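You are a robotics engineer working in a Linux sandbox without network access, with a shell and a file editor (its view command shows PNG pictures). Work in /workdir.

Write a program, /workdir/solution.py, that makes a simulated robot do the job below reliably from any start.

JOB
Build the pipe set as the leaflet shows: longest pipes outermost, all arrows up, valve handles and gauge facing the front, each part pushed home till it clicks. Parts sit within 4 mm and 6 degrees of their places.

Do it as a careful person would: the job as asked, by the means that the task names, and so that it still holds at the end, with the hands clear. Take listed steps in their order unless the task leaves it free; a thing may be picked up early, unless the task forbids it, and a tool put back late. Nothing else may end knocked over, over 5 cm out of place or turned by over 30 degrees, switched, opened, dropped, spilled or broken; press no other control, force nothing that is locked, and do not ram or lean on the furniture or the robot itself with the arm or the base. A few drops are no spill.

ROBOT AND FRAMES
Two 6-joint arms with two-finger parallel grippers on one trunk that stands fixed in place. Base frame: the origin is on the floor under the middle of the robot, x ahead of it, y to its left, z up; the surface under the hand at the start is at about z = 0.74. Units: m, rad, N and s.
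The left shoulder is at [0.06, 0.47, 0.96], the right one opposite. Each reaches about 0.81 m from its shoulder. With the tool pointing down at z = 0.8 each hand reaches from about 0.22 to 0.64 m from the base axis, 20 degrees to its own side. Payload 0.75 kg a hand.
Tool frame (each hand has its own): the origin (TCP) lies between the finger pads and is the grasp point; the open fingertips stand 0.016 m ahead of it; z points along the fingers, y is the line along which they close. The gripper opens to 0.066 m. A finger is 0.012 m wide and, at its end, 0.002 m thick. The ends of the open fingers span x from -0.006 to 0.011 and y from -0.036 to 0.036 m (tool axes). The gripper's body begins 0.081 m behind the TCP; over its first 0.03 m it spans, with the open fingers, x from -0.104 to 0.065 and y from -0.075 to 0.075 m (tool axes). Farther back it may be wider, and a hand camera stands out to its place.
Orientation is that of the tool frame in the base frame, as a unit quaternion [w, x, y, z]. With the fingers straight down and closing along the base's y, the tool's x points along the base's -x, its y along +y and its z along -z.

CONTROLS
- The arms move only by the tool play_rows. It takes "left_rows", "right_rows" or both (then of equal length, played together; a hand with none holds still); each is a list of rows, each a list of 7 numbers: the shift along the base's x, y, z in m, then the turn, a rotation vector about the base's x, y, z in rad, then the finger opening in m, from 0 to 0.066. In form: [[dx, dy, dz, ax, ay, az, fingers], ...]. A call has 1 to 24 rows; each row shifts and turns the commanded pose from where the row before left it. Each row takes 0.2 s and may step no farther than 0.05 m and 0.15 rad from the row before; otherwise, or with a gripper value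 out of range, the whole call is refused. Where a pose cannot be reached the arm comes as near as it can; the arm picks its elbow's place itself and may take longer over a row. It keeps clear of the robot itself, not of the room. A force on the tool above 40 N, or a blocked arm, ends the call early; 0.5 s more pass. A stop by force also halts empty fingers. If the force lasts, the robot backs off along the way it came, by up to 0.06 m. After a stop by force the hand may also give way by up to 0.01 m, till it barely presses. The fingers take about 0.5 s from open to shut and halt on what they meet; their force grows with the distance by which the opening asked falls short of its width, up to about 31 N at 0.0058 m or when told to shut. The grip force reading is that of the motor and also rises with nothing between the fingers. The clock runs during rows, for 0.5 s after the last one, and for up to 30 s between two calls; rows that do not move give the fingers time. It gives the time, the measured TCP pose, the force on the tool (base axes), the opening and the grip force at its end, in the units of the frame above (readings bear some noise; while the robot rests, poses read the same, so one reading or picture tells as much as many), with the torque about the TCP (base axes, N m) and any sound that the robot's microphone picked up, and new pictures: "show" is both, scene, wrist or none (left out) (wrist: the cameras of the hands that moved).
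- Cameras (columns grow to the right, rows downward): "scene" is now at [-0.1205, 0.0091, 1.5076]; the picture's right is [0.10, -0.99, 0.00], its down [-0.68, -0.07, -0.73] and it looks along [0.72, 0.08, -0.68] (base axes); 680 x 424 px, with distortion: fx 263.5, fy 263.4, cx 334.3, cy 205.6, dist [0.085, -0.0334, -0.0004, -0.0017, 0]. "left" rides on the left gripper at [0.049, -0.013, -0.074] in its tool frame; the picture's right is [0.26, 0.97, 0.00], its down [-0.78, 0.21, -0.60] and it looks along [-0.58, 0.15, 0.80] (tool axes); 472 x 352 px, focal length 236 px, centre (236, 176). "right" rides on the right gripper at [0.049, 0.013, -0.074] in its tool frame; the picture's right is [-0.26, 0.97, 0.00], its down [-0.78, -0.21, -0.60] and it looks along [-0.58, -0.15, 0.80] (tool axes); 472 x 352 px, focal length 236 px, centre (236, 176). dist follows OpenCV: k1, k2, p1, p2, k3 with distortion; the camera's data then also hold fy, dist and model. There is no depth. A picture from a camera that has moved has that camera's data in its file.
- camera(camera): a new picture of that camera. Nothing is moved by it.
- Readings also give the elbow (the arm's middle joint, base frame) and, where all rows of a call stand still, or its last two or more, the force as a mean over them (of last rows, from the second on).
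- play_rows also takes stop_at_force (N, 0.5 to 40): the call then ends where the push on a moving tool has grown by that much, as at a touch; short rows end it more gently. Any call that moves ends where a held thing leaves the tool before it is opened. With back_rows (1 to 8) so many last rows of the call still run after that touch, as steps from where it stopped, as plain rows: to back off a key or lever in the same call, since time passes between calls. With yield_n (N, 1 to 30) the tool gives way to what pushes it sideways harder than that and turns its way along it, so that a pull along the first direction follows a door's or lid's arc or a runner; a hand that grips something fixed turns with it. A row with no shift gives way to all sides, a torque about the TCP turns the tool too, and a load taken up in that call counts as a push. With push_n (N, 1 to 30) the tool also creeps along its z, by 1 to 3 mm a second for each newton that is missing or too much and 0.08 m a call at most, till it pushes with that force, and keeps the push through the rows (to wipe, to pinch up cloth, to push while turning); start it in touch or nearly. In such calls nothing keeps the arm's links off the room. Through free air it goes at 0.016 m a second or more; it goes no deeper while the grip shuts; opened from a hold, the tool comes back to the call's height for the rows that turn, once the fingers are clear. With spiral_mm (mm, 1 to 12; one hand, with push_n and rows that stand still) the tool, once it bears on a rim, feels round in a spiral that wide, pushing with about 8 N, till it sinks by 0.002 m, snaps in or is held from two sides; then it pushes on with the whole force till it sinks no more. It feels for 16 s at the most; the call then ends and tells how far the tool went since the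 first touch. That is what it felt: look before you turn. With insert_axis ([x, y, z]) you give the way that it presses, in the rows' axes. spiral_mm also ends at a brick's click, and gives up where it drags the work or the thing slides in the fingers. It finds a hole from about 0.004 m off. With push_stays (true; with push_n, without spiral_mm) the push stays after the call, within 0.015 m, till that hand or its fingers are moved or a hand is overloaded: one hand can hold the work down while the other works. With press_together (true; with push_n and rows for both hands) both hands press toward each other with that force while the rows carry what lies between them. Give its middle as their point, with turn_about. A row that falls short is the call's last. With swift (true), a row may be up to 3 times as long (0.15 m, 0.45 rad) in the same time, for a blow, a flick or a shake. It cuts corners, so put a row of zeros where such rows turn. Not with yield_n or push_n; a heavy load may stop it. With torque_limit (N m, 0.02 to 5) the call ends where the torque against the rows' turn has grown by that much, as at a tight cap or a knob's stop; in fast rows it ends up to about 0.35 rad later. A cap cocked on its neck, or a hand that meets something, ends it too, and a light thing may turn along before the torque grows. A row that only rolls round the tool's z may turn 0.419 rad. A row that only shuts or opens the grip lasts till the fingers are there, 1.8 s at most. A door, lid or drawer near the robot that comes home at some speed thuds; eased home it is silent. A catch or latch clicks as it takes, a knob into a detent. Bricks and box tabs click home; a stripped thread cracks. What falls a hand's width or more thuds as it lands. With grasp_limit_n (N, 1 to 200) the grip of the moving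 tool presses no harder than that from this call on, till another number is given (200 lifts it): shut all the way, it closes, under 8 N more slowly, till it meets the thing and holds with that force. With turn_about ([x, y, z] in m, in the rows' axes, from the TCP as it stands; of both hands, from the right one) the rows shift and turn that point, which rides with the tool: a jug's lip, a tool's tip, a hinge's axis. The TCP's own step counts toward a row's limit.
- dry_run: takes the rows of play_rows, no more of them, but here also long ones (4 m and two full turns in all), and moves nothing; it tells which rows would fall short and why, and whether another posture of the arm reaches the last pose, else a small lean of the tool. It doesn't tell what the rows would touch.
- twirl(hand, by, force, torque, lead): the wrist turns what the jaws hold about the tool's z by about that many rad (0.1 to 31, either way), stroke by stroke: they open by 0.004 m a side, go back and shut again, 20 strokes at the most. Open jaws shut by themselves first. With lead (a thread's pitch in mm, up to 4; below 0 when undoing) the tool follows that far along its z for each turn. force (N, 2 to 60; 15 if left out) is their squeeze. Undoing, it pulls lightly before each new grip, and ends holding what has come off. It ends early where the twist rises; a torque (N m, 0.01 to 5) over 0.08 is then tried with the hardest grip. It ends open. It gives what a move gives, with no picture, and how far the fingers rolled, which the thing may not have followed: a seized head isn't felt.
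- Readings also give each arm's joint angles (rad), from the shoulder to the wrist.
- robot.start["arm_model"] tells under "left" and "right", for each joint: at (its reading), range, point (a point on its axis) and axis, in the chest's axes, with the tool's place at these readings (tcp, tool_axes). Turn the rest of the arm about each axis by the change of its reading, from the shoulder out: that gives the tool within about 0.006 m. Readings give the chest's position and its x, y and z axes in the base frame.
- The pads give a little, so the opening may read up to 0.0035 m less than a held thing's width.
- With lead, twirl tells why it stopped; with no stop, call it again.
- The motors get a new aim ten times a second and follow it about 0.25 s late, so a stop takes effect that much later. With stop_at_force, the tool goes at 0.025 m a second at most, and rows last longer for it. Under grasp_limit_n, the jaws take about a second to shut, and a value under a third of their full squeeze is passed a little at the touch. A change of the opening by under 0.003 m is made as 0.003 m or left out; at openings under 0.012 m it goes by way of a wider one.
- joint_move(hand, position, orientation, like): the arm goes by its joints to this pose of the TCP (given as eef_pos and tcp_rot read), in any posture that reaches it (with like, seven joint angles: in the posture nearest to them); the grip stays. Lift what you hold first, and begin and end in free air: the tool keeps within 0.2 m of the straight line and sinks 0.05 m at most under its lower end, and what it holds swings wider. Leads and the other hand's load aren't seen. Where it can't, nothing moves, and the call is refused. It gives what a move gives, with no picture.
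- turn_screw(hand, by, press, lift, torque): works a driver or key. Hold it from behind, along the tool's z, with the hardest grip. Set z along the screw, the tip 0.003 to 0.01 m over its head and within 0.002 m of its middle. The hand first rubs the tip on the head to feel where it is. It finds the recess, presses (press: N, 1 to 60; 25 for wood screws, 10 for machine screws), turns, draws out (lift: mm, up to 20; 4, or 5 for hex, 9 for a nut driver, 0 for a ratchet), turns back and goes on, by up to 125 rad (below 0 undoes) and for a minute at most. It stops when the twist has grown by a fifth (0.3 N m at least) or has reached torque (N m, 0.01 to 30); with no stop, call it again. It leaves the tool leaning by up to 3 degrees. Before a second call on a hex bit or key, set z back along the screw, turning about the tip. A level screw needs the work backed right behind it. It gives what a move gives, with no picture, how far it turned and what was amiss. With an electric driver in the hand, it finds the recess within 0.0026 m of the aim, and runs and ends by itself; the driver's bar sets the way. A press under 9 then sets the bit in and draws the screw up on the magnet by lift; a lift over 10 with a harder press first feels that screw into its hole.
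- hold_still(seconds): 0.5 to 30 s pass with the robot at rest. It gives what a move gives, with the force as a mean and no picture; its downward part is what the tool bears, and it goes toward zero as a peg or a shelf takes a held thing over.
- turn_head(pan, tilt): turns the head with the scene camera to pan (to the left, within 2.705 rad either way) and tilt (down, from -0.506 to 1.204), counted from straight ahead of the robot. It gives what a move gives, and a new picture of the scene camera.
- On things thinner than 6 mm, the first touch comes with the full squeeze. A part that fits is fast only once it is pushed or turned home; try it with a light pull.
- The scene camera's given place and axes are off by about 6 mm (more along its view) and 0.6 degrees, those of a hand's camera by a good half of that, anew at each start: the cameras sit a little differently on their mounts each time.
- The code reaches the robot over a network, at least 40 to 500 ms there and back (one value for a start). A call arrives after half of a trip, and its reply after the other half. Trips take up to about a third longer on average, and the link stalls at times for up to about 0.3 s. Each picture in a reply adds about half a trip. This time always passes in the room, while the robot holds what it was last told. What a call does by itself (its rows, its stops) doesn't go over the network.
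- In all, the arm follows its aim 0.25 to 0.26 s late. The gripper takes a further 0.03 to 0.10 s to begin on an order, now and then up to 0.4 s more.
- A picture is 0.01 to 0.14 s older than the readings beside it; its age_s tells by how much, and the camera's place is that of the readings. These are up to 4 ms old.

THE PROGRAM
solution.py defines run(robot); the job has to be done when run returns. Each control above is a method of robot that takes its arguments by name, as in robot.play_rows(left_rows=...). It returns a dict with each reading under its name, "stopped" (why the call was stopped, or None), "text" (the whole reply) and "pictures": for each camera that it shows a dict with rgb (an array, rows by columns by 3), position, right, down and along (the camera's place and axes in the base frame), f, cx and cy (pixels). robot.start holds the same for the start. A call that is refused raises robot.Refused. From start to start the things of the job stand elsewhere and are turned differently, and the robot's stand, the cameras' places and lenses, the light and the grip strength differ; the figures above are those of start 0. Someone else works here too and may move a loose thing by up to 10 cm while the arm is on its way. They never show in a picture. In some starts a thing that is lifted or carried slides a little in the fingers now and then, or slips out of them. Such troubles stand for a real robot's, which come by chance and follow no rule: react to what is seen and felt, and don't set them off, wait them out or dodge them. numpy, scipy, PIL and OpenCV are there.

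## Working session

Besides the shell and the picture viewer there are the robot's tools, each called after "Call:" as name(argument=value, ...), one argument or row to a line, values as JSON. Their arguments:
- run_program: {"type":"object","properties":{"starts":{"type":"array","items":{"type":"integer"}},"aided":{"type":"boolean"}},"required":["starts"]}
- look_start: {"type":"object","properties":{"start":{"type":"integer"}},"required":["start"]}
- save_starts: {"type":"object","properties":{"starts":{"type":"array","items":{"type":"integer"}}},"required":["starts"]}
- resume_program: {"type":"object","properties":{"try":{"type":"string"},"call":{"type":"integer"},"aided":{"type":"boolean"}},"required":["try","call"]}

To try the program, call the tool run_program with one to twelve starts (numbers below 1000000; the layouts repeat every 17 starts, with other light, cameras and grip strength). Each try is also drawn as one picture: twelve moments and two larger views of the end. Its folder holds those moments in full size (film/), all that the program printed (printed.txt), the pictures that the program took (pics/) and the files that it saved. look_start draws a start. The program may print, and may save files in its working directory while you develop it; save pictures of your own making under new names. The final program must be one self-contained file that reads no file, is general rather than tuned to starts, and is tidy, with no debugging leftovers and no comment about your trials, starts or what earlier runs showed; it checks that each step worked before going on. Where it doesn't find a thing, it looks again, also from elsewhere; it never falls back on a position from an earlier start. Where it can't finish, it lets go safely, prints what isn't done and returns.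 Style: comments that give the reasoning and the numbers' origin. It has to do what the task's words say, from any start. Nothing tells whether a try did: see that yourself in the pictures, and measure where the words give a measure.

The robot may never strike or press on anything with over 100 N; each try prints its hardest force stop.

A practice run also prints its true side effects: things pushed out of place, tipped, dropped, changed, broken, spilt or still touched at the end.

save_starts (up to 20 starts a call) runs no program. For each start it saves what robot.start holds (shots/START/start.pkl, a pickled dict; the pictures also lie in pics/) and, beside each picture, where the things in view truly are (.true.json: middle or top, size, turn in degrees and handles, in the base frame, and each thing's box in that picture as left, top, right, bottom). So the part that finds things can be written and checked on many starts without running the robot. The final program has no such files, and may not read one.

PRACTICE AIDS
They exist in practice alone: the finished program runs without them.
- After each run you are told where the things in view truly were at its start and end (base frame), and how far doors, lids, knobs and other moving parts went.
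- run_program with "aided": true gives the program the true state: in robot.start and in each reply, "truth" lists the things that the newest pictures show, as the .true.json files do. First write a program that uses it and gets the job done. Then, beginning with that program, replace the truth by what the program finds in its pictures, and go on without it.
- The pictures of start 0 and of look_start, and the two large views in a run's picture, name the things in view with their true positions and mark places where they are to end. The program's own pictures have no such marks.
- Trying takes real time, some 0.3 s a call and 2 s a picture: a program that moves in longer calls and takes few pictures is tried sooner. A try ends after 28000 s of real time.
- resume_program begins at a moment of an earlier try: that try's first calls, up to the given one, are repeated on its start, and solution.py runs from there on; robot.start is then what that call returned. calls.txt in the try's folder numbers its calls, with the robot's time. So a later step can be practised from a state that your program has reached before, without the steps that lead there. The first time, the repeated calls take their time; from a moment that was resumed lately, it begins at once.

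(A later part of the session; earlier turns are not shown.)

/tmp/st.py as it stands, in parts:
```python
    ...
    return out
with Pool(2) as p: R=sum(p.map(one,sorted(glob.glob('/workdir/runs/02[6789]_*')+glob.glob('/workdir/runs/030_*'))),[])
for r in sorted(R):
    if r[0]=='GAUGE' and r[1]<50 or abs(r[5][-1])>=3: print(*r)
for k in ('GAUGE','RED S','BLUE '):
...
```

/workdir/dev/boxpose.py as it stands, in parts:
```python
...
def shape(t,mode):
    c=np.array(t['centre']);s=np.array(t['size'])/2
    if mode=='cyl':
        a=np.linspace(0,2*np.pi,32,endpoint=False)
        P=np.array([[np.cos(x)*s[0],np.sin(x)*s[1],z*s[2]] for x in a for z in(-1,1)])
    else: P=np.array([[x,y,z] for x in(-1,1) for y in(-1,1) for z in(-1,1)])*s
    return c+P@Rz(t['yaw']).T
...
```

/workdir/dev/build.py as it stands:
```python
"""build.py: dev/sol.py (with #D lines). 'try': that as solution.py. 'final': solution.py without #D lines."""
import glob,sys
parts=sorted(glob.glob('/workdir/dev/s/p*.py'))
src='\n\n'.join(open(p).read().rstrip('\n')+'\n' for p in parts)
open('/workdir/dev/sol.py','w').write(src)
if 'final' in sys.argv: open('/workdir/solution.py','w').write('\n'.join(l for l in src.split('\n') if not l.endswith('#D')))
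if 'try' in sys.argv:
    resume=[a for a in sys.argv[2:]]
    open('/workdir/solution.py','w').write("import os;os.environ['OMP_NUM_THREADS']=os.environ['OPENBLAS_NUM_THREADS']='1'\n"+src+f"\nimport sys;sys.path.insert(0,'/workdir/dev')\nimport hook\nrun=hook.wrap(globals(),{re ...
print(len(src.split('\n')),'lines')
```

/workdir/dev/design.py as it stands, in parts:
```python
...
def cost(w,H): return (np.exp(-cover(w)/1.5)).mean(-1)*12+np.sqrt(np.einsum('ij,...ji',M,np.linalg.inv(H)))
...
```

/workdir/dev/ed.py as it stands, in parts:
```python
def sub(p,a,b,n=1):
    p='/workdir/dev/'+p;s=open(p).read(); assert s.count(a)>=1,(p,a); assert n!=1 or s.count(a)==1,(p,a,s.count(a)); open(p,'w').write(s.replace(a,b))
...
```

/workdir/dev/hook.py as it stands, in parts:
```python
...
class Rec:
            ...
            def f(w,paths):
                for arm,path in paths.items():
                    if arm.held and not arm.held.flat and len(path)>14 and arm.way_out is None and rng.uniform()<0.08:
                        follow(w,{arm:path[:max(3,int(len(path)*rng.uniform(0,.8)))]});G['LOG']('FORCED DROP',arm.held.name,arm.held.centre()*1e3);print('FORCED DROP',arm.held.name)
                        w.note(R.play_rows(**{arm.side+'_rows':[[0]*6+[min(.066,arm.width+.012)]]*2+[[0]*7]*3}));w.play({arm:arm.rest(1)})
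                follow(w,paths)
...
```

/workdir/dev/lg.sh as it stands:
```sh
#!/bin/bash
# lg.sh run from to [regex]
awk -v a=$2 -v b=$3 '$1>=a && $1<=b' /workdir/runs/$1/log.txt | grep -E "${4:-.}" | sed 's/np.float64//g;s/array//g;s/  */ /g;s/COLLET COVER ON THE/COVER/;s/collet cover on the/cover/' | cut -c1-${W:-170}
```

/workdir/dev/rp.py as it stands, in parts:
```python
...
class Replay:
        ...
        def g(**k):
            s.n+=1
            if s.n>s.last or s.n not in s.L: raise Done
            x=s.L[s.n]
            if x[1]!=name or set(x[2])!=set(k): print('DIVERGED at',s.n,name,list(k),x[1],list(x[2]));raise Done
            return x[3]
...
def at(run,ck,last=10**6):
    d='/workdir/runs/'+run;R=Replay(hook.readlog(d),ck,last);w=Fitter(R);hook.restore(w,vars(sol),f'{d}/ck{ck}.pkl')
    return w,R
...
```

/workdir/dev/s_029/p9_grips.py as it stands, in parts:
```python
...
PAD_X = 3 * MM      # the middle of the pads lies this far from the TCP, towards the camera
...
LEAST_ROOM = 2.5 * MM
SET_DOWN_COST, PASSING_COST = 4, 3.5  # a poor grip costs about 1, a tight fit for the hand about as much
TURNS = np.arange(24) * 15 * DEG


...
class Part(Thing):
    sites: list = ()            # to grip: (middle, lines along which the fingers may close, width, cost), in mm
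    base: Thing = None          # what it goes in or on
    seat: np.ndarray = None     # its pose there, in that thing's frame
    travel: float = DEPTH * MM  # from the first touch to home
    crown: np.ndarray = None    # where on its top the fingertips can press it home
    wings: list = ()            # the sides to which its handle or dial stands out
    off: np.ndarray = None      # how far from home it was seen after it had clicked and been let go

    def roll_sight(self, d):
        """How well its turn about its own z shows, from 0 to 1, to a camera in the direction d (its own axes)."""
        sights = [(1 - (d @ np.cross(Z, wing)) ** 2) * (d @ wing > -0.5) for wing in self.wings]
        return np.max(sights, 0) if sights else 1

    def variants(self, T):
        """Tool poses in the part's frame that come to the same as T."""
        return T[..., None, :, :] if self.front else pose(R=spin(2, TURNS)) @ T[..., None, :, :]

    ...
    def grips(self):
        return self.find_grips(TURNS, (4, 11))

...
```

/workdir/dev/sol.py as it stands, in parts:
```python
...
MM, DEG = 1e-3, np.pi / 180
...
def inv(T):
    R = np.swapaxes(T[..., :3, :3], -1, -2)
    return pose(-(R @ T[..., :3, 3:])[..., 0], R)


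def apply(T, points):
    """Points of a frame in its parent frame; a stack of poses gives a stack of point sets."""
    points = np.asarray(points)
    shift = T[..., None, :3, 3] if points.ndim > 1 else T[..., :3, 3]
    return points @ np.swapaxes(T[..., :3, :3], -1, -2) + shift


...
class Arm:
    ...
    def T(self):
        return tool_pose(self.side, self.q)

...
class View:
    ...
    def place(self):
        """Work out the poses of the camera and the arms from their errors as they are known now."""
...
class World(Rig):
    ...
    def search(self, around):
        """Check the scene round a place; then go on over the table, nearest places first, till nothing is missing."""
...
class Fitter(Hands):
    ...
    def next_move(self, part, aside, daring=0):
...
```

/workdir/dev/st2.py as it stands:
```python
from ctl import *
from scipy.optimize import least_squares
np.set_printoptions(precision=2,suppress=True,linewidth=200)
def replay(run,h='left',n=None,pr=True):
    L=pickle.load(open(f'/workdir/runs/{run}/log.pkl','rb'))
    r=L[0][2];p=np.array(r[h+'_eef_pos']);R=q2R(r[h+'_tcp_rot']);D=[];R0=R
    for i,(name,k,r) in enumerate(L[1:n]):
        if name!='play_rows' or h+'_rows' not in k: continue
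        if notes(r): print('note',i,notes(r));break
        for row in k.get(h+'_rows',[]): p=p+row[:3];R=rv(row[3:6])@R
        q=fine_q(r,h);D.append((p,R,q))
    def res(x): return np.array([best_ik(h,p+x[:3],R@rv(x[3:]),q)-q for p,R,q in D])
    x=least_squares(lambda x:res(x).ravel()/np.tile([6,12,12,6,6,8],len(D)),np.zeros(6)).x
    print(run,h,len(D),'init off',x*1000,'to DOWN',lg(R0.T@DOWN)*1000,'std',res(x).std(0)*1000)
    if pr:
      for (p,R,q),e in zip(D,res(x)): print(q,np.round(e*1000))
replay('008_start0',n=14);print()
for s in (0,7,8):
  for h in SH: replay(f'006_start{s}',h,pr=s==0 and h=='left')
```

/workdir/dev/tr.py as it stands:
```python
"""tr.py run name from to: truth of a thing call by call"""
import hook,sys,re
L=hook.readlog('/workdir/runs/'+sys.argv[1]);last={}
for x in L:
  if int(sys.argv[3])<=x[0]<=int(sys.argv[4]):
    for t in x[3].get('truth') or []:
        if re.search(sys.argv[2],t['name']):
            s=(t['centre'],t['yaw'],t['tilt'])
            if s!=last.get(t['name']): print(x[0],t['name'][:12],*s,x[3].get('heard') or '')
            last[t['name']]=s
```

```bash
cd /workdir/dev; sed -n 75,253p s/p9_grips.py; sed -n 58,68p s/pb_job.py; grep -l "MODE press" /workdir/runs/*/printed.txt | head -20
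```

```text
def awkwardness(q, T):
    """The cost of working in a posture: near a joint's limit, or with the camera not looking from below."""
    return np.where(leeway(q) > 0.08, 2 * np.exp(-leeway(q).clip(0) / 0.14) + 0.6 * abs(T[..., 2, 0] + 0.7), np.inf)


def tightness(space, T, width, opening, rise):
    """The cost of coming to each tool pose with open fingers and of rising from it with the part, or the reverse."""
    cost, q = np.zeros(len(T)), joints_for(space.arm.side, T)
    room = np.full(len(T), 12 * MM)
    stages = [(T @ pose(-back * Z), opening, 0) for back in np.linspace(0, STAND_OFF, 4)]
    # Shut on the part, the fingers are bound to be near what it sits in.
    stages += [(pose(up[:, None] * Z) @ T, width, 2 * MM) for up in np.linspace(0, rise, 4)]
    for stage, fingers, allowed in stages:
        Q = joints_for(space.arm.side, stage)
        cost[(leeway(Q) < 0.03) | (abs(Q - q).max(1) > 0.9)] = np.inf
        left = (room > LEAST_ROOM) & (cost == 0)
        if left.any():
            room[left] = np.minimum(room[left], space.room(Q[left], fingers[left]) + allowed)
    cost += 3 * np.exp(-leeway(Q).clip(0) / 0.07)  # a part is lined up at the top, where the arm is stretched most
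    return np.where(room > LEAST_ROOM, cost + 2.5 * np.exp(-room.clip(0) / (4 * MM)), np.inf)


def meeting(spaces, giver, grip, width, opening, offers):
    """A place over the table where one hand, with that grip, can pass a part to the other.

    The offers are grips (with their costs) from which the taker can put it in. Gives the cost,
    the part's pose, and the taker's grip, width and opening.
    """
    arms = [spaces[giver].arm, spaces[1 - giver].arm]
    backs = pose(-np.linspace(0, STAND_OFF, 4)[:, None] * Z)
    swept = tree_of(np.vstack([apply(grip, hand_skin(width)), *apply(grip @ backs, hand_skin(opening))]))
    G, (wide, shut, cost) = offers.T.reshape(-1, 4, 4), np.repeat([offers.opening, offers.width, offers.cost], offers.T.shape[1], 1)
    room = room_among(swept, hand_balls(G, shut), 15 * MM)
    for back in backs:
        room = room_among(swept, hand_balls(G @ back, wide), room)
    cost = np.where(room > 6 * MM, cost + 2 * np.exp(-room.clip(0) / (6 * MM)), np.inf)
    for k in np.argsort(cost + RNG.uniform(0, 0.3, len(cost)))[:min(4, np.isfinite(cost).sum())]:
        n, side = 1500, np.sign(SHOULDER[arms[0].side][1])
        R = tool_axes(-side * RNG.uniform(0, 2, n), RNG.uniform(0, 1.9, n)) @ spin(2, RNG.uniform(-np.pi, np.pi, n))
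        places = pose(RNG.uniform((spaces[0].edge + 0.08, -0.15, 0.9), (0.5, 0.15, 1.12), (n, 3)), R) @ inv(grip)
        Q = np.array([joints_for(arm.side, places[:, None] @ g @ backs[[0, -1]]) for arm, g in zip(arms, (grip, G[k]))])
        ease = np.where(abs(Q[:, :, 0] - Q[:, :, 1]).max((0, 2)) < 0.6, leeway(Q).min((0, 2)), 0)
        for i in np.argsort(-np.minimum(ease, 0.45) + 0.2 * places[:, 2, 3])[:12]:
            links = [tree_of(arm_skin(arm.side, q[i, 0], WIDE)[-2 * len(LINK_SKIN):]) for arm, q in zip(arms, Q)]
            if ease[i] > 0.12 and all(
                    min(space.room(q[i], WIDE, enough=0.04).min(), tree.query(arm_skin(space.arm.side, q[i, 0], WIDE)[::9])[0].min())
                    > 0.03 for space, q, tree in zip((spaces[giver], spaces[1 - giver]), Q, links[::-1])):
                return cost[k] + PASSING_COST, places[i], G[k], shut[k], wide[k]
    return (np.inf,)


def cheapest(legs, resting, holding):
    """The least costs of having the part at each rest and in each grip, by putting it down and taking it up."""
    for _ in range(3):
        holding = np.minimum(holding, (resting[:, None, None] + legs).min(0))
        resting = np.r_[resting[:2], np.minimum(resting, (holding + legs).min((1, 2)) + SET_DOWN_COST)[2:]]
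    return resting, holding


@dataclass
class Move:
    """What to do next: the arm is to pick, seat, set down or take over the part, which is then at that pose."""
    kind: str
    arm: Arm
    place: np.ndarray
    grip: np.ndarray
    width: float
    opening: float
    cost: float
    rise: float = 0


class Planner:
    """Finds the cheapest way of a part to its seat.

    The rests are its pose now, its seat, and places on the table; the rises tell how high it is
    lifted from each. cost[rest, arm, grip, variant] starts as a hopeful guess, and the room round
    the hand is checked only where that promises most. Daring adds chance, so that a way that
    has failed is not taken for ever.
    """

    def __init__(self, spaces, part, rests, rises, daring=0):
        self.spaces, self.arms, self.rests, self.rises = spaces, [space.arm for space in spaces], rests, rises
        self.grips = part.fine_grips if spaces[0].brush else part.grips
        self.holder = part.parent if part.parent in self.arms else None
        if self.holder:
            as_held = (part.variants(inv(part.local)), self.holder.width + 2 * MM, self.holder.release, 0)
            self.grips = Grips(*(np.concatenate([old, [new]]) for old, new in zip(vars(self.grips).values(), as_held)))
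        self.cost = np.full((len(rests), 2, *self.grips.T.shape[:2]), np.inf)
        for rest, cost in zip(rests, self.cost):
            T = rest @ self.grips.T
            above = apply(T, HAND_CORNERS)[..., 2].min(-1) > TABLE_Z - 0.01
            for a, arm in enumerate(self.arms):
                cost[a][above] = awkwardness(joints_for(arm.side, T[above]), T[above])
        self.cost += (self.grips.cost + daring * RNG.exponential(size=(2, len(self.grips.T))))[..., None] / 2
        # At the seat, the hand's own camera should see the part's turn, and what it goes in: below one side of its foot.
        foot = part.shape.points[part.shape.points[:, 2] < MM]
        mouths = foot[[foot[:, 0].argmin(), foot[:, 0].argmax()]] - 0.025 * Z
        for a, arm in enumerate(self.arms):
            cameras, blind = (self.grips.T @ arm.camera()).reshape(-1, 4, 4), True
            for mouth in mouths:
                hidden = cast(mouth, unit(cameras[:, :3, 3] - mouth), [(part.shape.solids, np.eye(4))])[2] >= 0
                spot = apply(inv(cameras), mouth)
                blind &= hidden | (abs(spot[:, :2]) > (0.9, 0.68) * spot[:, 2:]).any(1)
            lacks = 1.5 * blind + 0.8 * (1 - part.roll_sight(unit(cameras[:, :3, 3] - part.middle)))
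            self.cost[1, a] += lacks.reshape(self.grips.T.shape[:2])
        self.checked = np.isinf(self.cost)

    def check(self, promise):
        """Add the tightness to the entries with the best promise among those not yet checked."""
        promise = np.where(self.checked, np.inf, promise).ravel()
        some = np.argpartition(promise, 200)[:200]
        r, a, k, s = np.unravel_index(some[np.isfinite(promise[some])], self.cost.shape)
        for n in set(a):
            i = r[a == n], n, k[a == n], s[a == n]
            self.cost[i] += tightness(self.spaces[n], self.rests[i[0]] @ self.grips.T[i[2:]],
                                      self.grips.width[i[2]], self.grips.opening[i[2]], self.rises[i[0]])
            self.checked[i] = True

    def picking_cost(self, lean=np.pi):
        """The cost of the best grip where the part is now, with fingers that are at most so far from pointing down."""
        only = np.full(self.cost.shape, np.inf)
        only[0, :, angle_between((self.rests[0] @ self.grips.T)[..., :3, 2], -Z) <= lean] = 0
        while not (self.checked | np.isinf(only)).flat[(self.cost + only).argmin()]:
            self.check(self.cost + only)
        return (self.cost + only).min()

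    def offers(self, a):
        """The best grips with which that arm can seat the part."""
        only = np.full(self.cost.shape[:2] + (1, 1), np.inf)
        only[1, a] = 0
        for _ in range(3):
            self.check(self.cost + only)
        cost = np.where(self.checked[1, a], self.cost[1, a], np.inf).min(1) + self.grips.cost / 2
        k = np.argsort(cost)[:600 // self.grips.T.shape[1]]
        return Grips(self.grips.T[k], self.grips.width[k], self.grips.opening[k], cost[k])

    def best_move(self, aside=False):
        """The first move of the cheapest way to the seat, or aside to any of the other rests."""
        grips, nowhere = self.grips, np.full(len(self.rests), np.inf)
        start, goal, holding = nowhere.copy(), nowhere.copy(), np.full(self.cost.shape[1:3], np.inf)
        goal[np.s_[2:] if aside else 1] = 0
        if self.holder:
            holding[self.arms.index(self.holder), -1] = 0
        else:
            start[0] = 0
        # What it takes to finish from each grip by way of the other hand; a guess till a meeting is planned.
        offers, meetings, passing = [] if aside else [self.offers(1), self.offers(0)], {}, np.full_like(holding, np.inf)
        for a, offer in enumerate(offers):
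            passing[a] = PASSING_COST + offer.cost.min() + 1.5
        for _ in range(200):
            guess = self.cost + 0.5 * ~self.checked
            to_rest, to_grip = cheapest(guess.min(-1), start, holding)
            from_rest, from_grip = cheapest(guess.min(-1), goal, passing)
            taking = guess + (to_rest[:, None, None] + from_grip)[..., None]
            putting = guess + (to_grip + from_rest[:, None, None])[..., None]
            total, through = (to_grip + from_grip).min(), np.minimum(taking, putting)
            a, k = np.unravel_index((to_grip + passing).argmin(), passing.shape)
            if np.isinf(total):
                break
            if (through[~self.checked] < total + 1e-6).any():
                self.check(through)
            elif (to_grip + passing)[a, k] < total + 1e-6 and (a, k) not in meetings:
                meetings[a, k] = meeting(self.spaces, a, grips.T[k, 0], grips.width[k], grips.opening[k], offers[a])
                passing[a, k] = meetings[a, k][0]
            else:
                break
        if self.holder:
            a, k = self.arms.index(self.holder), len(grips.T) - 1
            ways = np.where(self.checked[:, a, k], putting[:, a, k], np.inf)
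            if meetings.get((a, k), [np.inf])[0] < ways.min():
                return Move("take_over", self.arms[1 - a], *meetings[a, k][1:], meetings[a, k][0])
            r, s = np.unravel_index(ways.argmin(), ways.shape)
        else:
            r, ways = 0, np.where(self.checked[0], taking[0], np.inf)
            a, k, s = np.unravel_index(ways.argmin(), ways.shape)
        return Move(("pick", "seat", "set_down")[min(r, 2)], self.arms[a], self.rests[r],
                    grips.T[k, s], grips.width[k], grips.opening[k], ways.min(), self.rises[r])
    dial = Shape(gauge_solids(), rolls[1:], Z, ((-12, 12), (-14, -12), (65, 89)))
    sites = [((0, -1, height), [Y, -Y], 25, 0) for height in (70, 84)] + on_axis(ROUND_Z, (20, NUT, 1.5), (38, 22, 2.5))
    gauge = fitting("gauge", dial, YELLOW, risers[3], sites, front=True, wings=[X, -X])
    uppers = [pipe("red taped plastic pipe", 82, WHITE, RED, valves[0], top_of(valves[0])),
              pipe("blue taped plastic pipe", 94, WHITE, BLUE, valves[1], top_of(valves[1]))]
    plug = fitting("blanking plug", Shape(plug_solids(), [np.pi * Y]), GREY, check,
                   on_axis([Y], (38, 20, 0), (42, 20, 0.2), (16, 15, 0.5)) + on_axis([Z, -Z], (24, 48, 2)))
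    # It is the red end of the link that clicks, and of a push on the blue half that end gets little.
    nuts = [((side * x, 0, z), lines, NUT, cost + 2 * (side > 0)) for side in (-1, 1)
            for x, z, lines, cost in ((23, BEND, ROUND_X, 0), (17, BEND, ROUND_X, 0.8), (45, 12, ROUND_Z, 2))]
    bridge = fitting("test link", Shape(bridge_solids()), RED, uppers[0], nuts, front=True)
/workdir/runs/020_start34/printed.txt
/workdir/runs/020_start37/printed.txt
/workdir/runs/020_start38/printed.txt
/workdir/runs/020_start40/printed.txt
```

```bash
cd /workdir/dev; sed -e "s#glob.glob('/workdir/runs/02\[6789\]_\*')+glob.glob('/workdir/runs/030_\*')#glob.glob('/workdir/runs/02*')+glob.glob('/workdir/runs/030_*')#" -e "s/if r\[0\]=='GAUGE' and r\[1\]<50 or abs(r\[5\]\[-1\])>=3/if r[-1] or r[0]=='GAUGE' and r[1]<50 and r[4]<'026'/" /tmp/st.py > /tmp/st2.py; PYTHONPATH=. python3 /tmp/st2.py; ./lg.sh 028_start140 0 9999 | grep -A45 "GAUGE seat" | grep -v "refit\|support\|way round" | head -32
```

```text
BLUE  18 89 l /020_start37 [0.0, 0.0, -1.0, -1.0] 4 press
BLUE  19 91 l /020_start38 [-4.0, -4.0, -4.0, -4.0] 3 press
BLUE  57 30 r /020_start34 [1.0, 1.0, 1.0, 1.0] 1 press
BLUE  58 15 r /020_start40 [2.0, 1.0, 0.0, 0.0] 3 press
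GAUGE 18 58 l /020_start33 [3.0, 2.0, 4.0, 3.0] 2 
GAUGE 19 59 l /020_start38 [3.0, 3.0, 4.0, 4.0] 1 press
GAUGE 20 60 l 030_start174 [1.0, 1.0, 0.0, 0.0] 3 press
GAUGE 20 62 l 026_start106 [1.0, 1.0, 0.0, 1.0] 5 press
GAUGE 20 76 l /025_start89 [0.0, -1.0, 0.0, 0.0] 3 
GAUGE 20 89 l /024_start72 [1.0, 1.0, 1.0, 1.0] 3 
GAUGE 20 90 l /024_start67 [1.0, 0.0, 1.0, 1.0] 3 
GAUGE 22 64 l /023_start55 [1.0, 1.0, -1.0, -1.0] 2 
GAUGE 41 -60 l /023_start60 [1.0, -2.0, -2.0, -2.0] 4 
GAUGE 42 -61 l /025_start94 [0.0, 0.0, -1.0, -1.0] 3 
GAUGE 43 -61 l /024_start77 [0.0, -1.0, 0.0, 0.0] 1 
GAUGE 80 20 r /020_start37 [1.0, 2.0, 2.0, 2.0] 3 press
GAUGE 85 15 r /020_start40 [2.0, 2.0, 2.0, 2.0] 1 press
RED S 17 104 l /020_start34 [0.0, 1.0, 6.0, 6.0] 3 press
RED S 18 89 l /020_start37 [0.0, 0.0, 1.0, 1.0] 4 press
RED S 18 90 l /020_start40 [0.0, 0.0, 0.0, 0.0] 3 press
RED S 20 90 l 026_start105 [0.0, 0.0, 0.0, 0.0] 12 press
RED S 20 90 l 030_start173 [1.0, 1.0, 2.0, 2.0] 12 press
RED S 58 45 l /020_start38 [0.0, 0.0, 3.0, 3.0] 3 press
GAUGE 0 15 [0.6 0.4 0.2 0.3] [1.3 1.1 2.  1.8] [3. 3. 4. 4.]
GAUGE 30 6 [ 0.5 -0.7 -0.8 -1. ] [0.5 1.1 1.1 1.3] [1. 2. 2. 3.]
GAUGE 50 78 [1.7 1.7 1.7 1.8] [0.8 0.8 0.8 0.8] [4. 4. 4. 4.]
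RED S 0 39 [-0.2 -0.1  0.2  0.2] [0.7 0.7 1.2 1.3] [2. 2. 6. 6.]
RED S 50 63 [0.3 0.3 0.2 0.3] [0.7 0.7 1.  1. ] [2. 2. 4. 4.]
BLUE  0 10 [-0.9 -0.9 -0.7 -0.9] [1.2 1.1 1.4 1.2] [4. 4. 4. 4.]
BLUE  50 92 [0.2 0.2 0.3 0.4] [3. 3. 3. 3.] [27. 27. 27. 27.]
 472 1147s GAUGE seat left 0.4 pitch 60 at [-0.5 -0.2 19.5] q [-0.3 0.7 1.4 -1.2 1. 1.9]
 475 1158s watch 0.93
 477 1164s measure (([ 0.4, -0.2, -0.2, 0.5, 0.4, 0.7]), 0.6) (([ 0.1, 0. , -0.3, 0. , -0.2, -0. ]), 0.61) (([ 2.4, -1.4, -1. , -0. , -0.2, 0.2]), 0.72)
 477 1164s miss [ 3.7 2.8 41.9 1.2 -1.5 -0.3]
 479 1169s measure (([-0.1, 0.1, 0.1, 0.1, 0. , 0.1]), 0.65) (([-0. , 0.1, -0.1, 0. , -0.2, 0. ]), 0.58) (([-0.2, 0.3, 0.1, 0.1, -0. , -0.1]), 0.73)
 479 1169s miss [-0.6 -0.1 29.9 0.1 0. 0. ]
 480 1171s down 18 [ 0.2 0.6 17.7 -0.3 -0.1 0. ] [ 1.1 -1.5 2.9]
 481 1173s down 5 [-0.6 0.7 7.1 -0.2 0.3 0.1] [ 2.6 -0.8 4.2]
 482 1174s down 0 [-0.7 0.5 1.4 -0.1 0.2 0. ] [-11.3 2.9 3.9]
 483 1175s push 13 [-0.5 -1. -2.8 0.4 -0.2 0. ] [-1.2 -2. 13.6]
 484 1177s push 17 [-0.9 -1. -2.8 0.9 -0.4 -0.4] [-1.5 -3.2 11. ]
 485 1178s push 19 [-0.8 -0.9 -2.9 1. -0.5 -0.4] [10.5 -6.8 14.9]
 486 1179s push 21 [-1.2 -1.3 -3. 1. -0.5 -0.4] [ 6. -5.5 16.6]
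 487 1180s push 23 [-1.2 -1.1 -3.2 1. -0.7 -0.5] [ 9.2 -7. 18.6]
 488 1182s push 25 [-1.4 -1. -3.3 1.1 -0.7 -0.5] [-2.7 -3. 19.9]
 489 1183s heard snap
 489 1183s push 27 [ -2.3 0.2 -13.2 2.2 0. -0.5] [ 5.3 -5.5 17.4]
 493 1188s measure (([ 0.6, -0.3, -1.6, 1.1, 0.7, -4. ]), 0.64) (([-0.3, -0.4, 0.7, 0.2, -0. , -0.1]), 0.72) (([-1.1, 1.8, 0.4, 0.3, 0.2, 0.5]), 0.75)
 493 1188s check [-0. 0.7 -1.6 1.1 0.7 -4. ]
 500 1210s inspect 2 [-0.4 -0.6 -0.2] [0.2 0.3 0. ]
 500 1210s RED TAPED PLASTIC PIPE pick left 1.84 pitch 45 at [-3.4 -3.6 41.9] q [-0.9 0.6 1.8 1. 1. -2.3]
 505 1222s at [-0.1 -0.4 0.3 0. 0. 0.1] [-3.4 3.5 3.4]
 506 1224s width 13.3 15.0 32.0
 508 1226s RED TAPED PLASTIC PIPE seat left 0.85 pitch 51 at [ 5.5 1.5 41.7] q [-0.7 0.8 0.8 -0.6 0.7 0.9]
 510 1236s watch 0.9
 512 1240s measure (([ 1.6, -0.6, -2.9, -0.6, -4.8, 0.6]), 0.56) (([ 0.3, -0.1, -0.5, -0.2, 0.2, -0.1]), 0.75) (([-1.3, -0.7, -0.5, 0.1, 0.1, 0.1]), 0.0)
 512 1240s miss [ 1.6 0.8 42.9 -1.3 4. -0.2]
 514 1244s measure (([ 0.1, -0. , -0.1, 0. , 0.1, -0. ]), 0.58) (([-0. , -0. , -0. , 0.1, 0.2, -0. ]), 0.7) (([ 0.1, -0.2, 0.8, 0.1, 0. , 0.1]), 0.31)
```

```bash
cd /workdir/dev; cp -r s s_032; cat > /tmp/e1.py <<'EOF'
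from ed import sub
sub('s/p9_grips.py','''    wings: list = ()            # the sides to which its handle or dial stands out
''','''    wings: list = ()            # the sides to which its handle or dial stands out
    neck: float = -np.inf       # held below this height, it may roll between the pads as it is pushed home
''')
sub('s/p9_grips.py','''            self.cost[1, a] += lacks.reshape(self.grips.T.shape[:2])
''','''            self.cost[1, a] += lacks.reshape(self.grips.T.shape[:2])
        self.cost[1] += ROLLING_COST * part.may_roll(self.grips.T)
''')
sub('s/p9_grips.py','''SET_DOWN_COST, PASSING_COST = 4, 3.5  # a poor grip costs about 1, a tight fit for the hand about as much
''','''SET_DOWN_COST, PASSING_COST = 4, 3.5  # a poor grip costs about 1, a tight fit for the hand about as much
ROLLING_COST = 5                      # a part that has clicked askew cannot be put right, so that is worth a set-down
''')
sub('s/p9_grips.py','''    def variants(self, T):
''','''    def may_roll(self, grips):
        return apply(grips, PAD_X * X)[..., 2] < self.neck

    def variants(self, T):
''')
sub('s/pb_job.py','''front=True, wings=[X, -X])''','''front=True, wings=[X, -X], neck=50 * MM)''')
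EOF
PYTHONPATH=.:$PYTHONPATH python3 /tmp/e1.py; python3 build.py; cat > /tmp/g.py <<'EOF'
import sys,re
from rp import *
from multiprocessing import Pool
def one(run):
    out=[]
    ls=[l for l in open(f'/workdir/runs/{run}/log.txt') if re.search('s GAUGE +(pick|take_over|seat|set_down)',l)]
    cks=sorted(int(f[2:-4]) for f in os.listdir('/workdir/runs/'+run) if f.startswith('ck'))
    for l in ls[:2]:
        ck=max(c for c in cks if c<=int(l.split()[0]));w,R=at(run,ck);g=w.parts[11]
        t=time.time();m=w.next_move(g,False);T=m.place@m.grip
        out.append(run+' old: '+' '.join(l.split()[3:13])+'  NEW: %s %s %.2f pitch %d z %d  %.1fs'%(m.kind,m.arm.side,m.cost,np.degrees(np.arctan2(-T[2,0],-T[2,2])),apply(m.grip,[.003,0,.004])[2]/MM,time.time()-t))
        if m.kind=='pick':
            a=m.arm;a.held=g;g.parent,g.local=a,inv(m.grip);a.width=m.width-.002;a.release=m.opening;m=w.next_move(g,False)
            out.append('      then %s %s %.2f z %d'%(m.kind,m.arm.side,m.cost,apply(m.grip,[.003,0,.004])[2]/MM))
    return '\n'.join(out)
import time
with Pool(2) as p: print(*p.map(one,['030_start174','029_start186','029_start162','028_start145','028_start140','028_start169']),sep='\n')
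EOF
OMP_NUM_THREADS=1 PYTHONPATH=. timeout 500 python3 /tmp/g.py
```

```text
2617 linesTraceback (most recent call last):
  File "/tmp/g.py", line 2, in <module>
    from rp import *
  File "/workdir/dev/rp.py", line 2, in <module>
    from ds import *
  File "/workdir/dev/ds.py", line 3, in <module>
    import pickle, numpy as np, cv2
ModuleNotFoundError: No module named 'cv2'
```

```bash
cd /workdir/dev; OMP_NUM_THREADS=1 PYTHONPATH=.:$PYTHONPATH timeout 500 python3 /tmp/g.py
```

```text
030_start174 old: pick right 5.8 pitch 45 at [ 0. -1. 84.]  NEW: pick right 6.34 pitch 45 z 84  12.7s
      then set_down right 6.16 z 83
030_start174 old: take_over left 5.55 pitch 61 at [ 0. 0. 20.]  NEW: set_down right 6.16 pitch 44 z 84  2.4s
029_start186 old: pick right 5.79 pitch 45 at [ 0. -1. 84.]  NEW: pick right 6.37 pitch 44 z 84  11.7s
      then set_down right 6.14 z 83
029_start186 old: take_over left 5.62 pitch 64 at [ 0. 0. 20.]  NEW: set_down right 6.15 pitch 45 z 84  1.8s
029_start162 old: pick right 11.89 pitch -28 at [ 0. 6.1 16.5]  NEW: pick right 16.96 pitch -28 z 16  5.3s
      then take_over left 14.76 z 41
029_start162 old: take_over left 9.61 pitch 44 at [-3. 5.2 41.5] q  NEW: take_over left 14.61 pitch 43 z 41  1.5s
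028_start145 old: pick right 11.85 pitch -28 at [ 0. 6.1 16.5]  NEW: pick right 16.88 pitch -29 z 16  5.3s
      then take_over left 14.57 z 41
028_start145 old: take_over left 9.4 pitch 17 at [-3. 5.2 41.5] q  NEW: take_over left 14.40 pitch 16 z 41  1.5s
028_start140 old: pick right 5.84 pitch 45 at [ 0. -1. 84.]  NEW: pick right 5.94 pitch 45 z 84  11.5s
      then set_down right 5.77 z 83
028_start140 old: take_over left 5.55 pitch 55 at [ 0. 0. 20.]  NEW: set_down right 5.77 pitch 44 z 85  2.5s
028_start169 old: pick right 5.83 pitch 45 at [ 0. -1. 84.]  NEW: pick right 6.43 pitch 44 z 84  14.2s
      then set_down right 6.21 z 83
028_start169 old: take_over left 5.63 pitch 123 at [ 0. 0. 20.]  NEW: set_down right 6.13 pitch 45 z 83  1.8s
```

```bash
cd /workdir/dev; mv s s_new; cp -r s_032 s; python3 build.py try
```

```text
2611 lines
```

Call:
run_program(
  starts=[224,230],
  aided=true,
)

```text
start 224: the program ran to its end; ended at 1842 s after 658 calls; force stops 0; side effects: none; picture: runs/033_start224/film.png
truly, at the start (base frame, m): riser board middle [0.495, 0.02, 0.777], turned -90.0 degrees; red taped copper pipe middle [0.404, 0.411, 0.792], turned -61.0 degrees; blue taped copper pipe middle [0.452, 0.323, 0.786], turned -61.0 degrees; long copper pipe middle [0.436, 0.486, 0.804], turned -61.0 degrees; long plastic pipe middle [0.46, 0.442, 0.804], turned -61.0 degrees; red collet cover middle [0.368, 0.069, 0.747], turned -46.0 degrees; red collet cover middle [0.322, -0.154, 0.747], turned -156.0 degrees; blue collet cover middle [0.617, 0.068, 0.747], turned 164.0 degrees; blue collet cover middle [0.365, 0.127, 0.747], turned 34.0 degrees; red service valve middle [0.401, -0.171, 0.754], turned 86.0 degrees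; blue service valve middle [0.364, -0.455, 0.759], turned -113.0 degrees; check valve middle [0.365, -0.337, 0.793], turned -79.0 degrees; push-on gauge middle [0.462, -0.398, 0.803], turned -79.0 degrees; red taped plastic pipe middle [0.484, 0.398, 0.786], turned -61.0 degrees; blue taped plastic pipe middle [0.379, 0.455, 0.792], turned -61.0 degrees; grey blanking plug middle [0.413, 0.191, 0.749], turned -68.0 degrees
truly, at the end (base frame, m): riser board middle [0.497, 0.021, 0.777], turned -90.0 degrees; red taped copper pipe middle [0.502, 0.066, 0.835], turned -144.0 degrees; long copper pipe middle [0.502, 0.156, 0.847], turned 72.0 degrees; long plastic pipe middle [0.502, -0.114, 0.847], turned 9.0 degrees; red collet cover middle [0.502, 0.156, 0.817], turned -21.0 degrees; red collet cover middle [0.502, 0.066, 0.817], turned -84.0 degrees; blue collet cover middle [0.502, -0.114, 0.817], turned -32.0 degrees; blue collet cover middle [0.502, -0.024, 0.817], turned 22.0 degrees; red service valve middle [0.498, 0.066, 0.893], turned -90.0 degrees; blue service valve middle [0.498, -0.024, 0.881], turned -90.0 degrees; check valve middle [0.502, 0.156, 0.92], turned 33.0 degrees; push-on gauge middle [0.502, -0.114, 0.93], turned -88.0 degrees; red taped plastic pipe middle [0.502, 0.066, 0.945], turned 139.0 degrees; blue taped plastic pipe middle [0.502, -0.024, 0.939], turned 153.0 degrees; grey blanking plug middle [0.502, 0.156, 0.958], turned 102.0 degrees; test link middle [0.502, 0.021, 0.986], turned -90.0 degrees
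Looking again: the part has slipped out.
16 of 16 parts have clicked home.
END calls 658 sim 1842 cpu 184 real 1926 MB 201

start 230: the program ran to its end; ended at 1533 s after 662 calls; force stops 0; side effects: none; picture: runs/033_start230/film.png
truly, at the start (base frame, m): riser board middle [0.548, -0.051, 0.777], turned 4.0 degrees; red taped copper pipe middle [0.437, 0.422, 0.792], turned -71.0 degrees; blue taped copper pipe middle [0.47, 0.328, 0.786], turned -71.0 degrees; long copper pipe middle [0.48, 0.491, 0.804], turned -71.0 degrees; long plastic pipe middle [0.497, 0.443, 0.804], turned -71.0 degrees; red collet cover middle [0.45, 0.102, 0.747], turned 56.0 degrees; red collet cover middle [0.524, -0.174, 0.747], turned -37.0 degrees; blue collet cover middle [0.329, 0.375, 0.747], turned -145.0 degrees; blue collet cover middle [0.541, 0.076, 0.747], turned 173.0 degrees; red service valve middle [0.322, -0.181, 0.754], turned 46.0 degrees; blue service valve middle [0.289, -0.38, 0.79], turned -100.0 degrees; check valve middle [0.306, -0.314, 0.793], turned -100.0 degrees; push-on gauge middle [0.351, -0.4, 0.767], turned -40.0 degrees; red taped plastic pipe middle [0.514, 0.396, 0.786], turned -71.0 degrees; blue taped plastic pipe middle [0.42, 0.469, 0.792], turned -71.0 degrees; grey blanking plug middle [0.34, 0.291, 0.749], turned 106.0 degrees
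truly, at the end (base frame, m): riser board middle [0.451, -0.048, 0.777], turned -3.0 degrees; red taped copper pipe middle [0.406, -0.041, 0.835], turned 119.0 degrees; blue taped copper pipe middle [0.496, -0.045, 0.829], turned 176.0 degrees; long copper pipe middle [0.316, -0.036, 0.847], turned 38.0 degrees; long plastic pipe middle [0.586, -0.05, 0.847], turned -166.0 degrees; red collet cover middle [0.316, -0.036, 0.817], turned 31.0 degrees; red collet cover middle [0.406, -0.041, 0.817], turned 89.0 degrees; blue collet cover middle [0.496, -0.045, 0.817], turned 64.0 degrees; blue collet cover middle [0.586, -0.05, 0.817], turned -55.0 degrees; red service valve middle [0.406, -0.045, 0.893], turned 0.0 degrees; blue service valve middle [0.496, -0.05, 0.881], turned -3.0 degrees; check valve middle [0.316, -0.036, 0.92], turned -84.0 degrees; push-on gauge middle [0.586, -0.05, 0.93], turned -5.0 degrees; red taped plastic pipe middle [0.406, -0.041, 0.945], turned 148.0 degrees; blue taped plastic pipe middle [0.496, -0.045, 0.939], turned 142.0 degrees; grey blanking plug middle [0.316, -0.036, 0.958], turned 143.0 degrees
16 of 16 parts have clicked home.
END calls 662 sim 1533 cpu 203 real 1755 MB 211
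```

```bash
cd /workdir/dev; W=200 ./lg.sh 033_start224 0 9999 | grep -A32 "BLUE TAPED PLASTIC PIPE seat" | grep -v "way round" | head -36; echo; W=200 ./lg.sh 033_start230 0 9999 | grep -A32 "GAUGE seat" | grep -v "way round\|support" | head -24; python3 tr.py 033_start230 gauge 440 540 | tail -14
```

```text
 524 1476s BLUE TAPED PLASTIC PIPE seat left 0.46 pitch 33 at [ 0.7 -0.8 48.5] q [-0.8 0.8 0.8 -0.1 1. 0.3]
 526 1487s watch 0.87
 528 1492s refit [ 0.2 -0.1 -0. ] [ 0.2 0.3 -0.1] [76. 35. 67. 50. 48. 68. 72. 10. 16. 30. 20. 8. 5.] [139. 180.]
 528 1492s measure (([ 0.2, -0. , -0.2, 0. , -0.2, -0. ]), 0.65) (([-0.1, 0.8, -0.2, 0.4, -0.1, 0.2]), 0.79) (([ 0.9, 1.2, -0. , 0.3, -0.1, 0.2]), 0.72)
 528 1492s support board [ 859. 1187.] 0.72
 528 1492s refit [ 1.7 -0.2 -1. ] [-0.2 -2.9 0.1] [87. 89. 84. 27. 71. 83. 84. 37. 10. 9. 31. 18. 7. 6.] [192. 283.]
 528 1492s support blue taped plastic pipe [192. 283.] 0.68
 528 1492s miss [ 1.1 0.6 41.3 1.3 -3. -0.3]
 530 1497s measure (([-0.8, 0. , 0.2, 0. , 1.1, -0. ]), 0.65) (([ 0. , 0.2, -0. , 0.2, -0. , 0.1]), 0.73) (([-0.6, -0. , 0.1, 0.1, 0.1, 0.1]), 0.75)
 530 1497s support board [ 873. 1193.] 0.73
 530 1497s miss [ 0.5 1.1 31.8 -0.4 0.4 -0. ]
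 532 1502s measure (([-0.3, 0.1, 0.2, 0. , 0.3, -0. ]), 0.67) (([-0.1, 0.1, -0. , -0.2, -0.4, 0.1]), 0.74) (([-0.1, 0.1, -0.1, 0.1, 0.1, 0.1]), 0.73)
 532 1502s support board [ 838. 1160.] 0.72
 532 1502s miss [ 1.6 -1.4 27.9 -0.1 0.6 -0.3]
 534 1506s measure (([-0.1, -0.1, 0.1, -0.1, 0.1, 0.1]), 0.66) (([-0. , 0. , -0.2, 0.2, 0.1, 0. ]), 0.73) (([-0.2, -0.1, 0.3, 0. , -0. , 0.1]), 0.73)
 534 1506s support board [ 863. 1188.] 0.73
 534 1506s miss [ 0.5 1.3 34.2 0.2 -0.3 0. ]
 536 1510s measure (([ 0. , 0. , -0. , 0. , 0.1, -0. ]), 0.65) (([ 0. , -0. , -0. , -0. , 0. , 0.2]), 0.73) (([ 0. , -0. , -0.1, 0. , 0. , 0. ]), 0.72)
 536 1510s support board [ 846. 1195.] 0.71
 536 1510s miss [-0.7 0.4 30.3 0. 0.1 -0.2]
 537 1513s down 18 [-0.3 -0. 14.8 -0.1 0.2 -0.1] [ 16. -15.5 2.2]
 538 1514s down 5 [ 0.1 -0.3 3.5 -0.1 -0.1 0.2] [ 15.6 -17.4 2.3]
 539 1516s down 0 [ 1. 0.2 2. -0. -0.3 0. ] [-5.5 7.1 4.2]
 540 1518s push 13 [ 0. -0.3 1.6 -0.2 -0.2 -0.1] [ 8.7 -8.7 14.1]
 541 1519s heard snap
 541 1519s push 17 [ 0.9 -0.8 0.4 -0.2 -0.3 0.1] [-8.7 10.2 19.4]
 545 1526s measure (([-0.1, 0.1, 1.5, -0. , -0.1, 0. ]), 0.62) (([ 0.3, -0.3, 0.4, -0.3, 0.2, 0.1]), 0.78) (([-0.2, 0.7, 0.7, -0.1, -0. , -0.1]), 0.76)
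 545 1526s support board [1021. 1374.] 0.74
 545 1526s check [-0. 0.1 1.5 -0. -0.1 0. ]
 553 1556s support blanking plug [129. 211.] 0.61
 553 1556s inspect 2 [ 0.4 -0.2 -1.2] [-3.3 -1.3 0.1]
 553 1556s BLANKING PLUG pick left 3.21 pitch -41 at [-0.1 4.9 46.9] q [-0.4 0.5 2.2 -2. 0.5 -0.5]

 489 1146s GAUGE seat left 2.08 pitch -61 at [-3.4 6. 41.3] q [-0.7 0.9 0.9 -0.9 0.5 -2.1]
 493 1162s watch 0.87
 495 1166s refit [-0. -0. 0.1] [ 0.2 -0.1 0.2] [ 70. 34. 44. 30. 17. 23. 29. 69. 28. -30. -20. -20. 63. 27. -14. -14. -29.] [130. 171.]
 495 1166s measure (([ 0. , -0. , 0. , -0.1, 0.2, 0. ]), 0.75) (([-0. , 0. , 0.1, -0. , -0. , -0. ]), 0.66) (([1.1, 0.4, 0.9, 0.1, 0.1, 0.4]), 0.64)
 495 1166s refit [-0. 0. -0.] [-0. 0. -0.] [162. 159. 161. 93. 160. 158. 153. 154. 137. 26. 29. 19. 148. 125. 19. 0. 10.] [296. 385.]
 495 1166s miss [ 0.1 0.3 36.4 -0. -0.5 0.3]
 497 1171s measure (([ 0. , 0.1, -0. , -0.3, 0. , -0. ]), 0.75) (([ 0.1, 0.2, 0.6, -0.2, 0.3, 0. ]), 0.7) (([-0.1, -0. , -0.1, 0. , -0. , 0.1]), 0.62)
 497 1171s miss [ 0.7 1.7 25.4 0.6 -0.1 0.1]
 499 1174s measure (([-0., 0., -0., 0., 0., -0.]), 0.74) (([ 0.1, -0. , 0.4, 0.1, 0.2, -0. ]), 0.71) (([ 0. , 0.5, 0. , 0.1, -0. , -0.1]), 0.72)
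 499 1174s miss [ 1.3 2.3 25.7 0.1 -0.2 0.4]
 501 1177s measure (([ 0. , -0. , 0. , 0.1, 0.1, -0. ]), 0.75) (([ 0.1, 0.1, 0.1, 0. , -0.2, 0. ]), 0.66) (([-0.3, -0.3, -0.4, -0. , 0. , -0.1]), 0.68)
 501 1177s miss [ 0.9 -0.1 32.6 -0.1 -0. 0.4]
 502 1179s down 18 [ 0.8 -1.3 24.1 -0.7 -0.4 0.1] [ 2.3 -2. 5. ]
 503 1185s wiggled [ 0.4 1.7 17.5 0. -0.1 -0.1] [ 17.5 -13.6 -4.8]
 504 1186s down 18 [ 0.6 1.3 18.1 -0. 0.1 0.2] [-10.1 7.6 1.7]
 505 1187s down 5 [ 1.7 -0. 12.9 -0.5 -0.4 0.2] [-3.4 5.5 6.4]
 506 1189s down 0 [ 2.4 -1. 12.9 -1.1 -0.7 0.2] [0.6 1.8 7.4]
 507 1190s heard snap
 507 1190s push 13 [-0.1 3. -4.3 0.3 -0.1 0.3] [ 0.3 0.5 14.7]
 511 1195s measure (([-0.4, -0.8, -1.1, 1.5, -0.3, -2.3]), 0.78) (([-0.1, -0.1, 0.1, 0.3, -0.1, -0. ]), 0.77) (([ 0.6, 2.1, -0.1, -0. , -0.1, 0.5]), 0.73)
 511 1195s check [-0.1 0.5 -1.1 1.5 -0.3 -2.3]
 518 1214s colour red taped plastic pipe 27 0 171
 518 1214s inspect 2 [ 0.1 -0.3 0.8] [-0. -0.1 0.1]
 518 1214s RED TAPED PLASTIC PIPE pick left 0.61 pitch 31 at [ 0. 0. 59.] q [-0.4 0.6 1.7 0.6 1. -2. ]
490 push-on gaug [0.416, 0.008, 1.0] -141.0 90 
492 push-on gaug [0.481, -0.037, 1.028] -57.0 54 
493 push-on gaug [0.586, -0.051, 0.967] -3.0 2 
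494 push-on gaug [0.585, -0.051, 0.966] -3.0 2 
496 push-on gaug [0.587, -0.05, 0.956] -3.0 1 
498 push-on gaug [0.588, -0.049, 0.957] -2.0 1 
500 push-on gaug [0.587, -0.051, 0.964] -2.0 2 
501 push-on gaug [0.587, -0.051, 0.963] -2.0 2 
502 push-on gaug [0.587, -0.052, 0.955] -3.0 1 
503 push-on gaug [0.587, -0.051, 0.948] -5.0 4 
504 push-on gaug [0.587, -0.051, 0.949] -5.0 4 
505 push-on gaug [0.588, -0.052, 0.944] -5.0 4 
506 push-on gaug [0.588, -0.053, 0.944] -5.0 4 
507 push-on gaug [0.586, -0.049, 0.93] -5.0 0 snap
```

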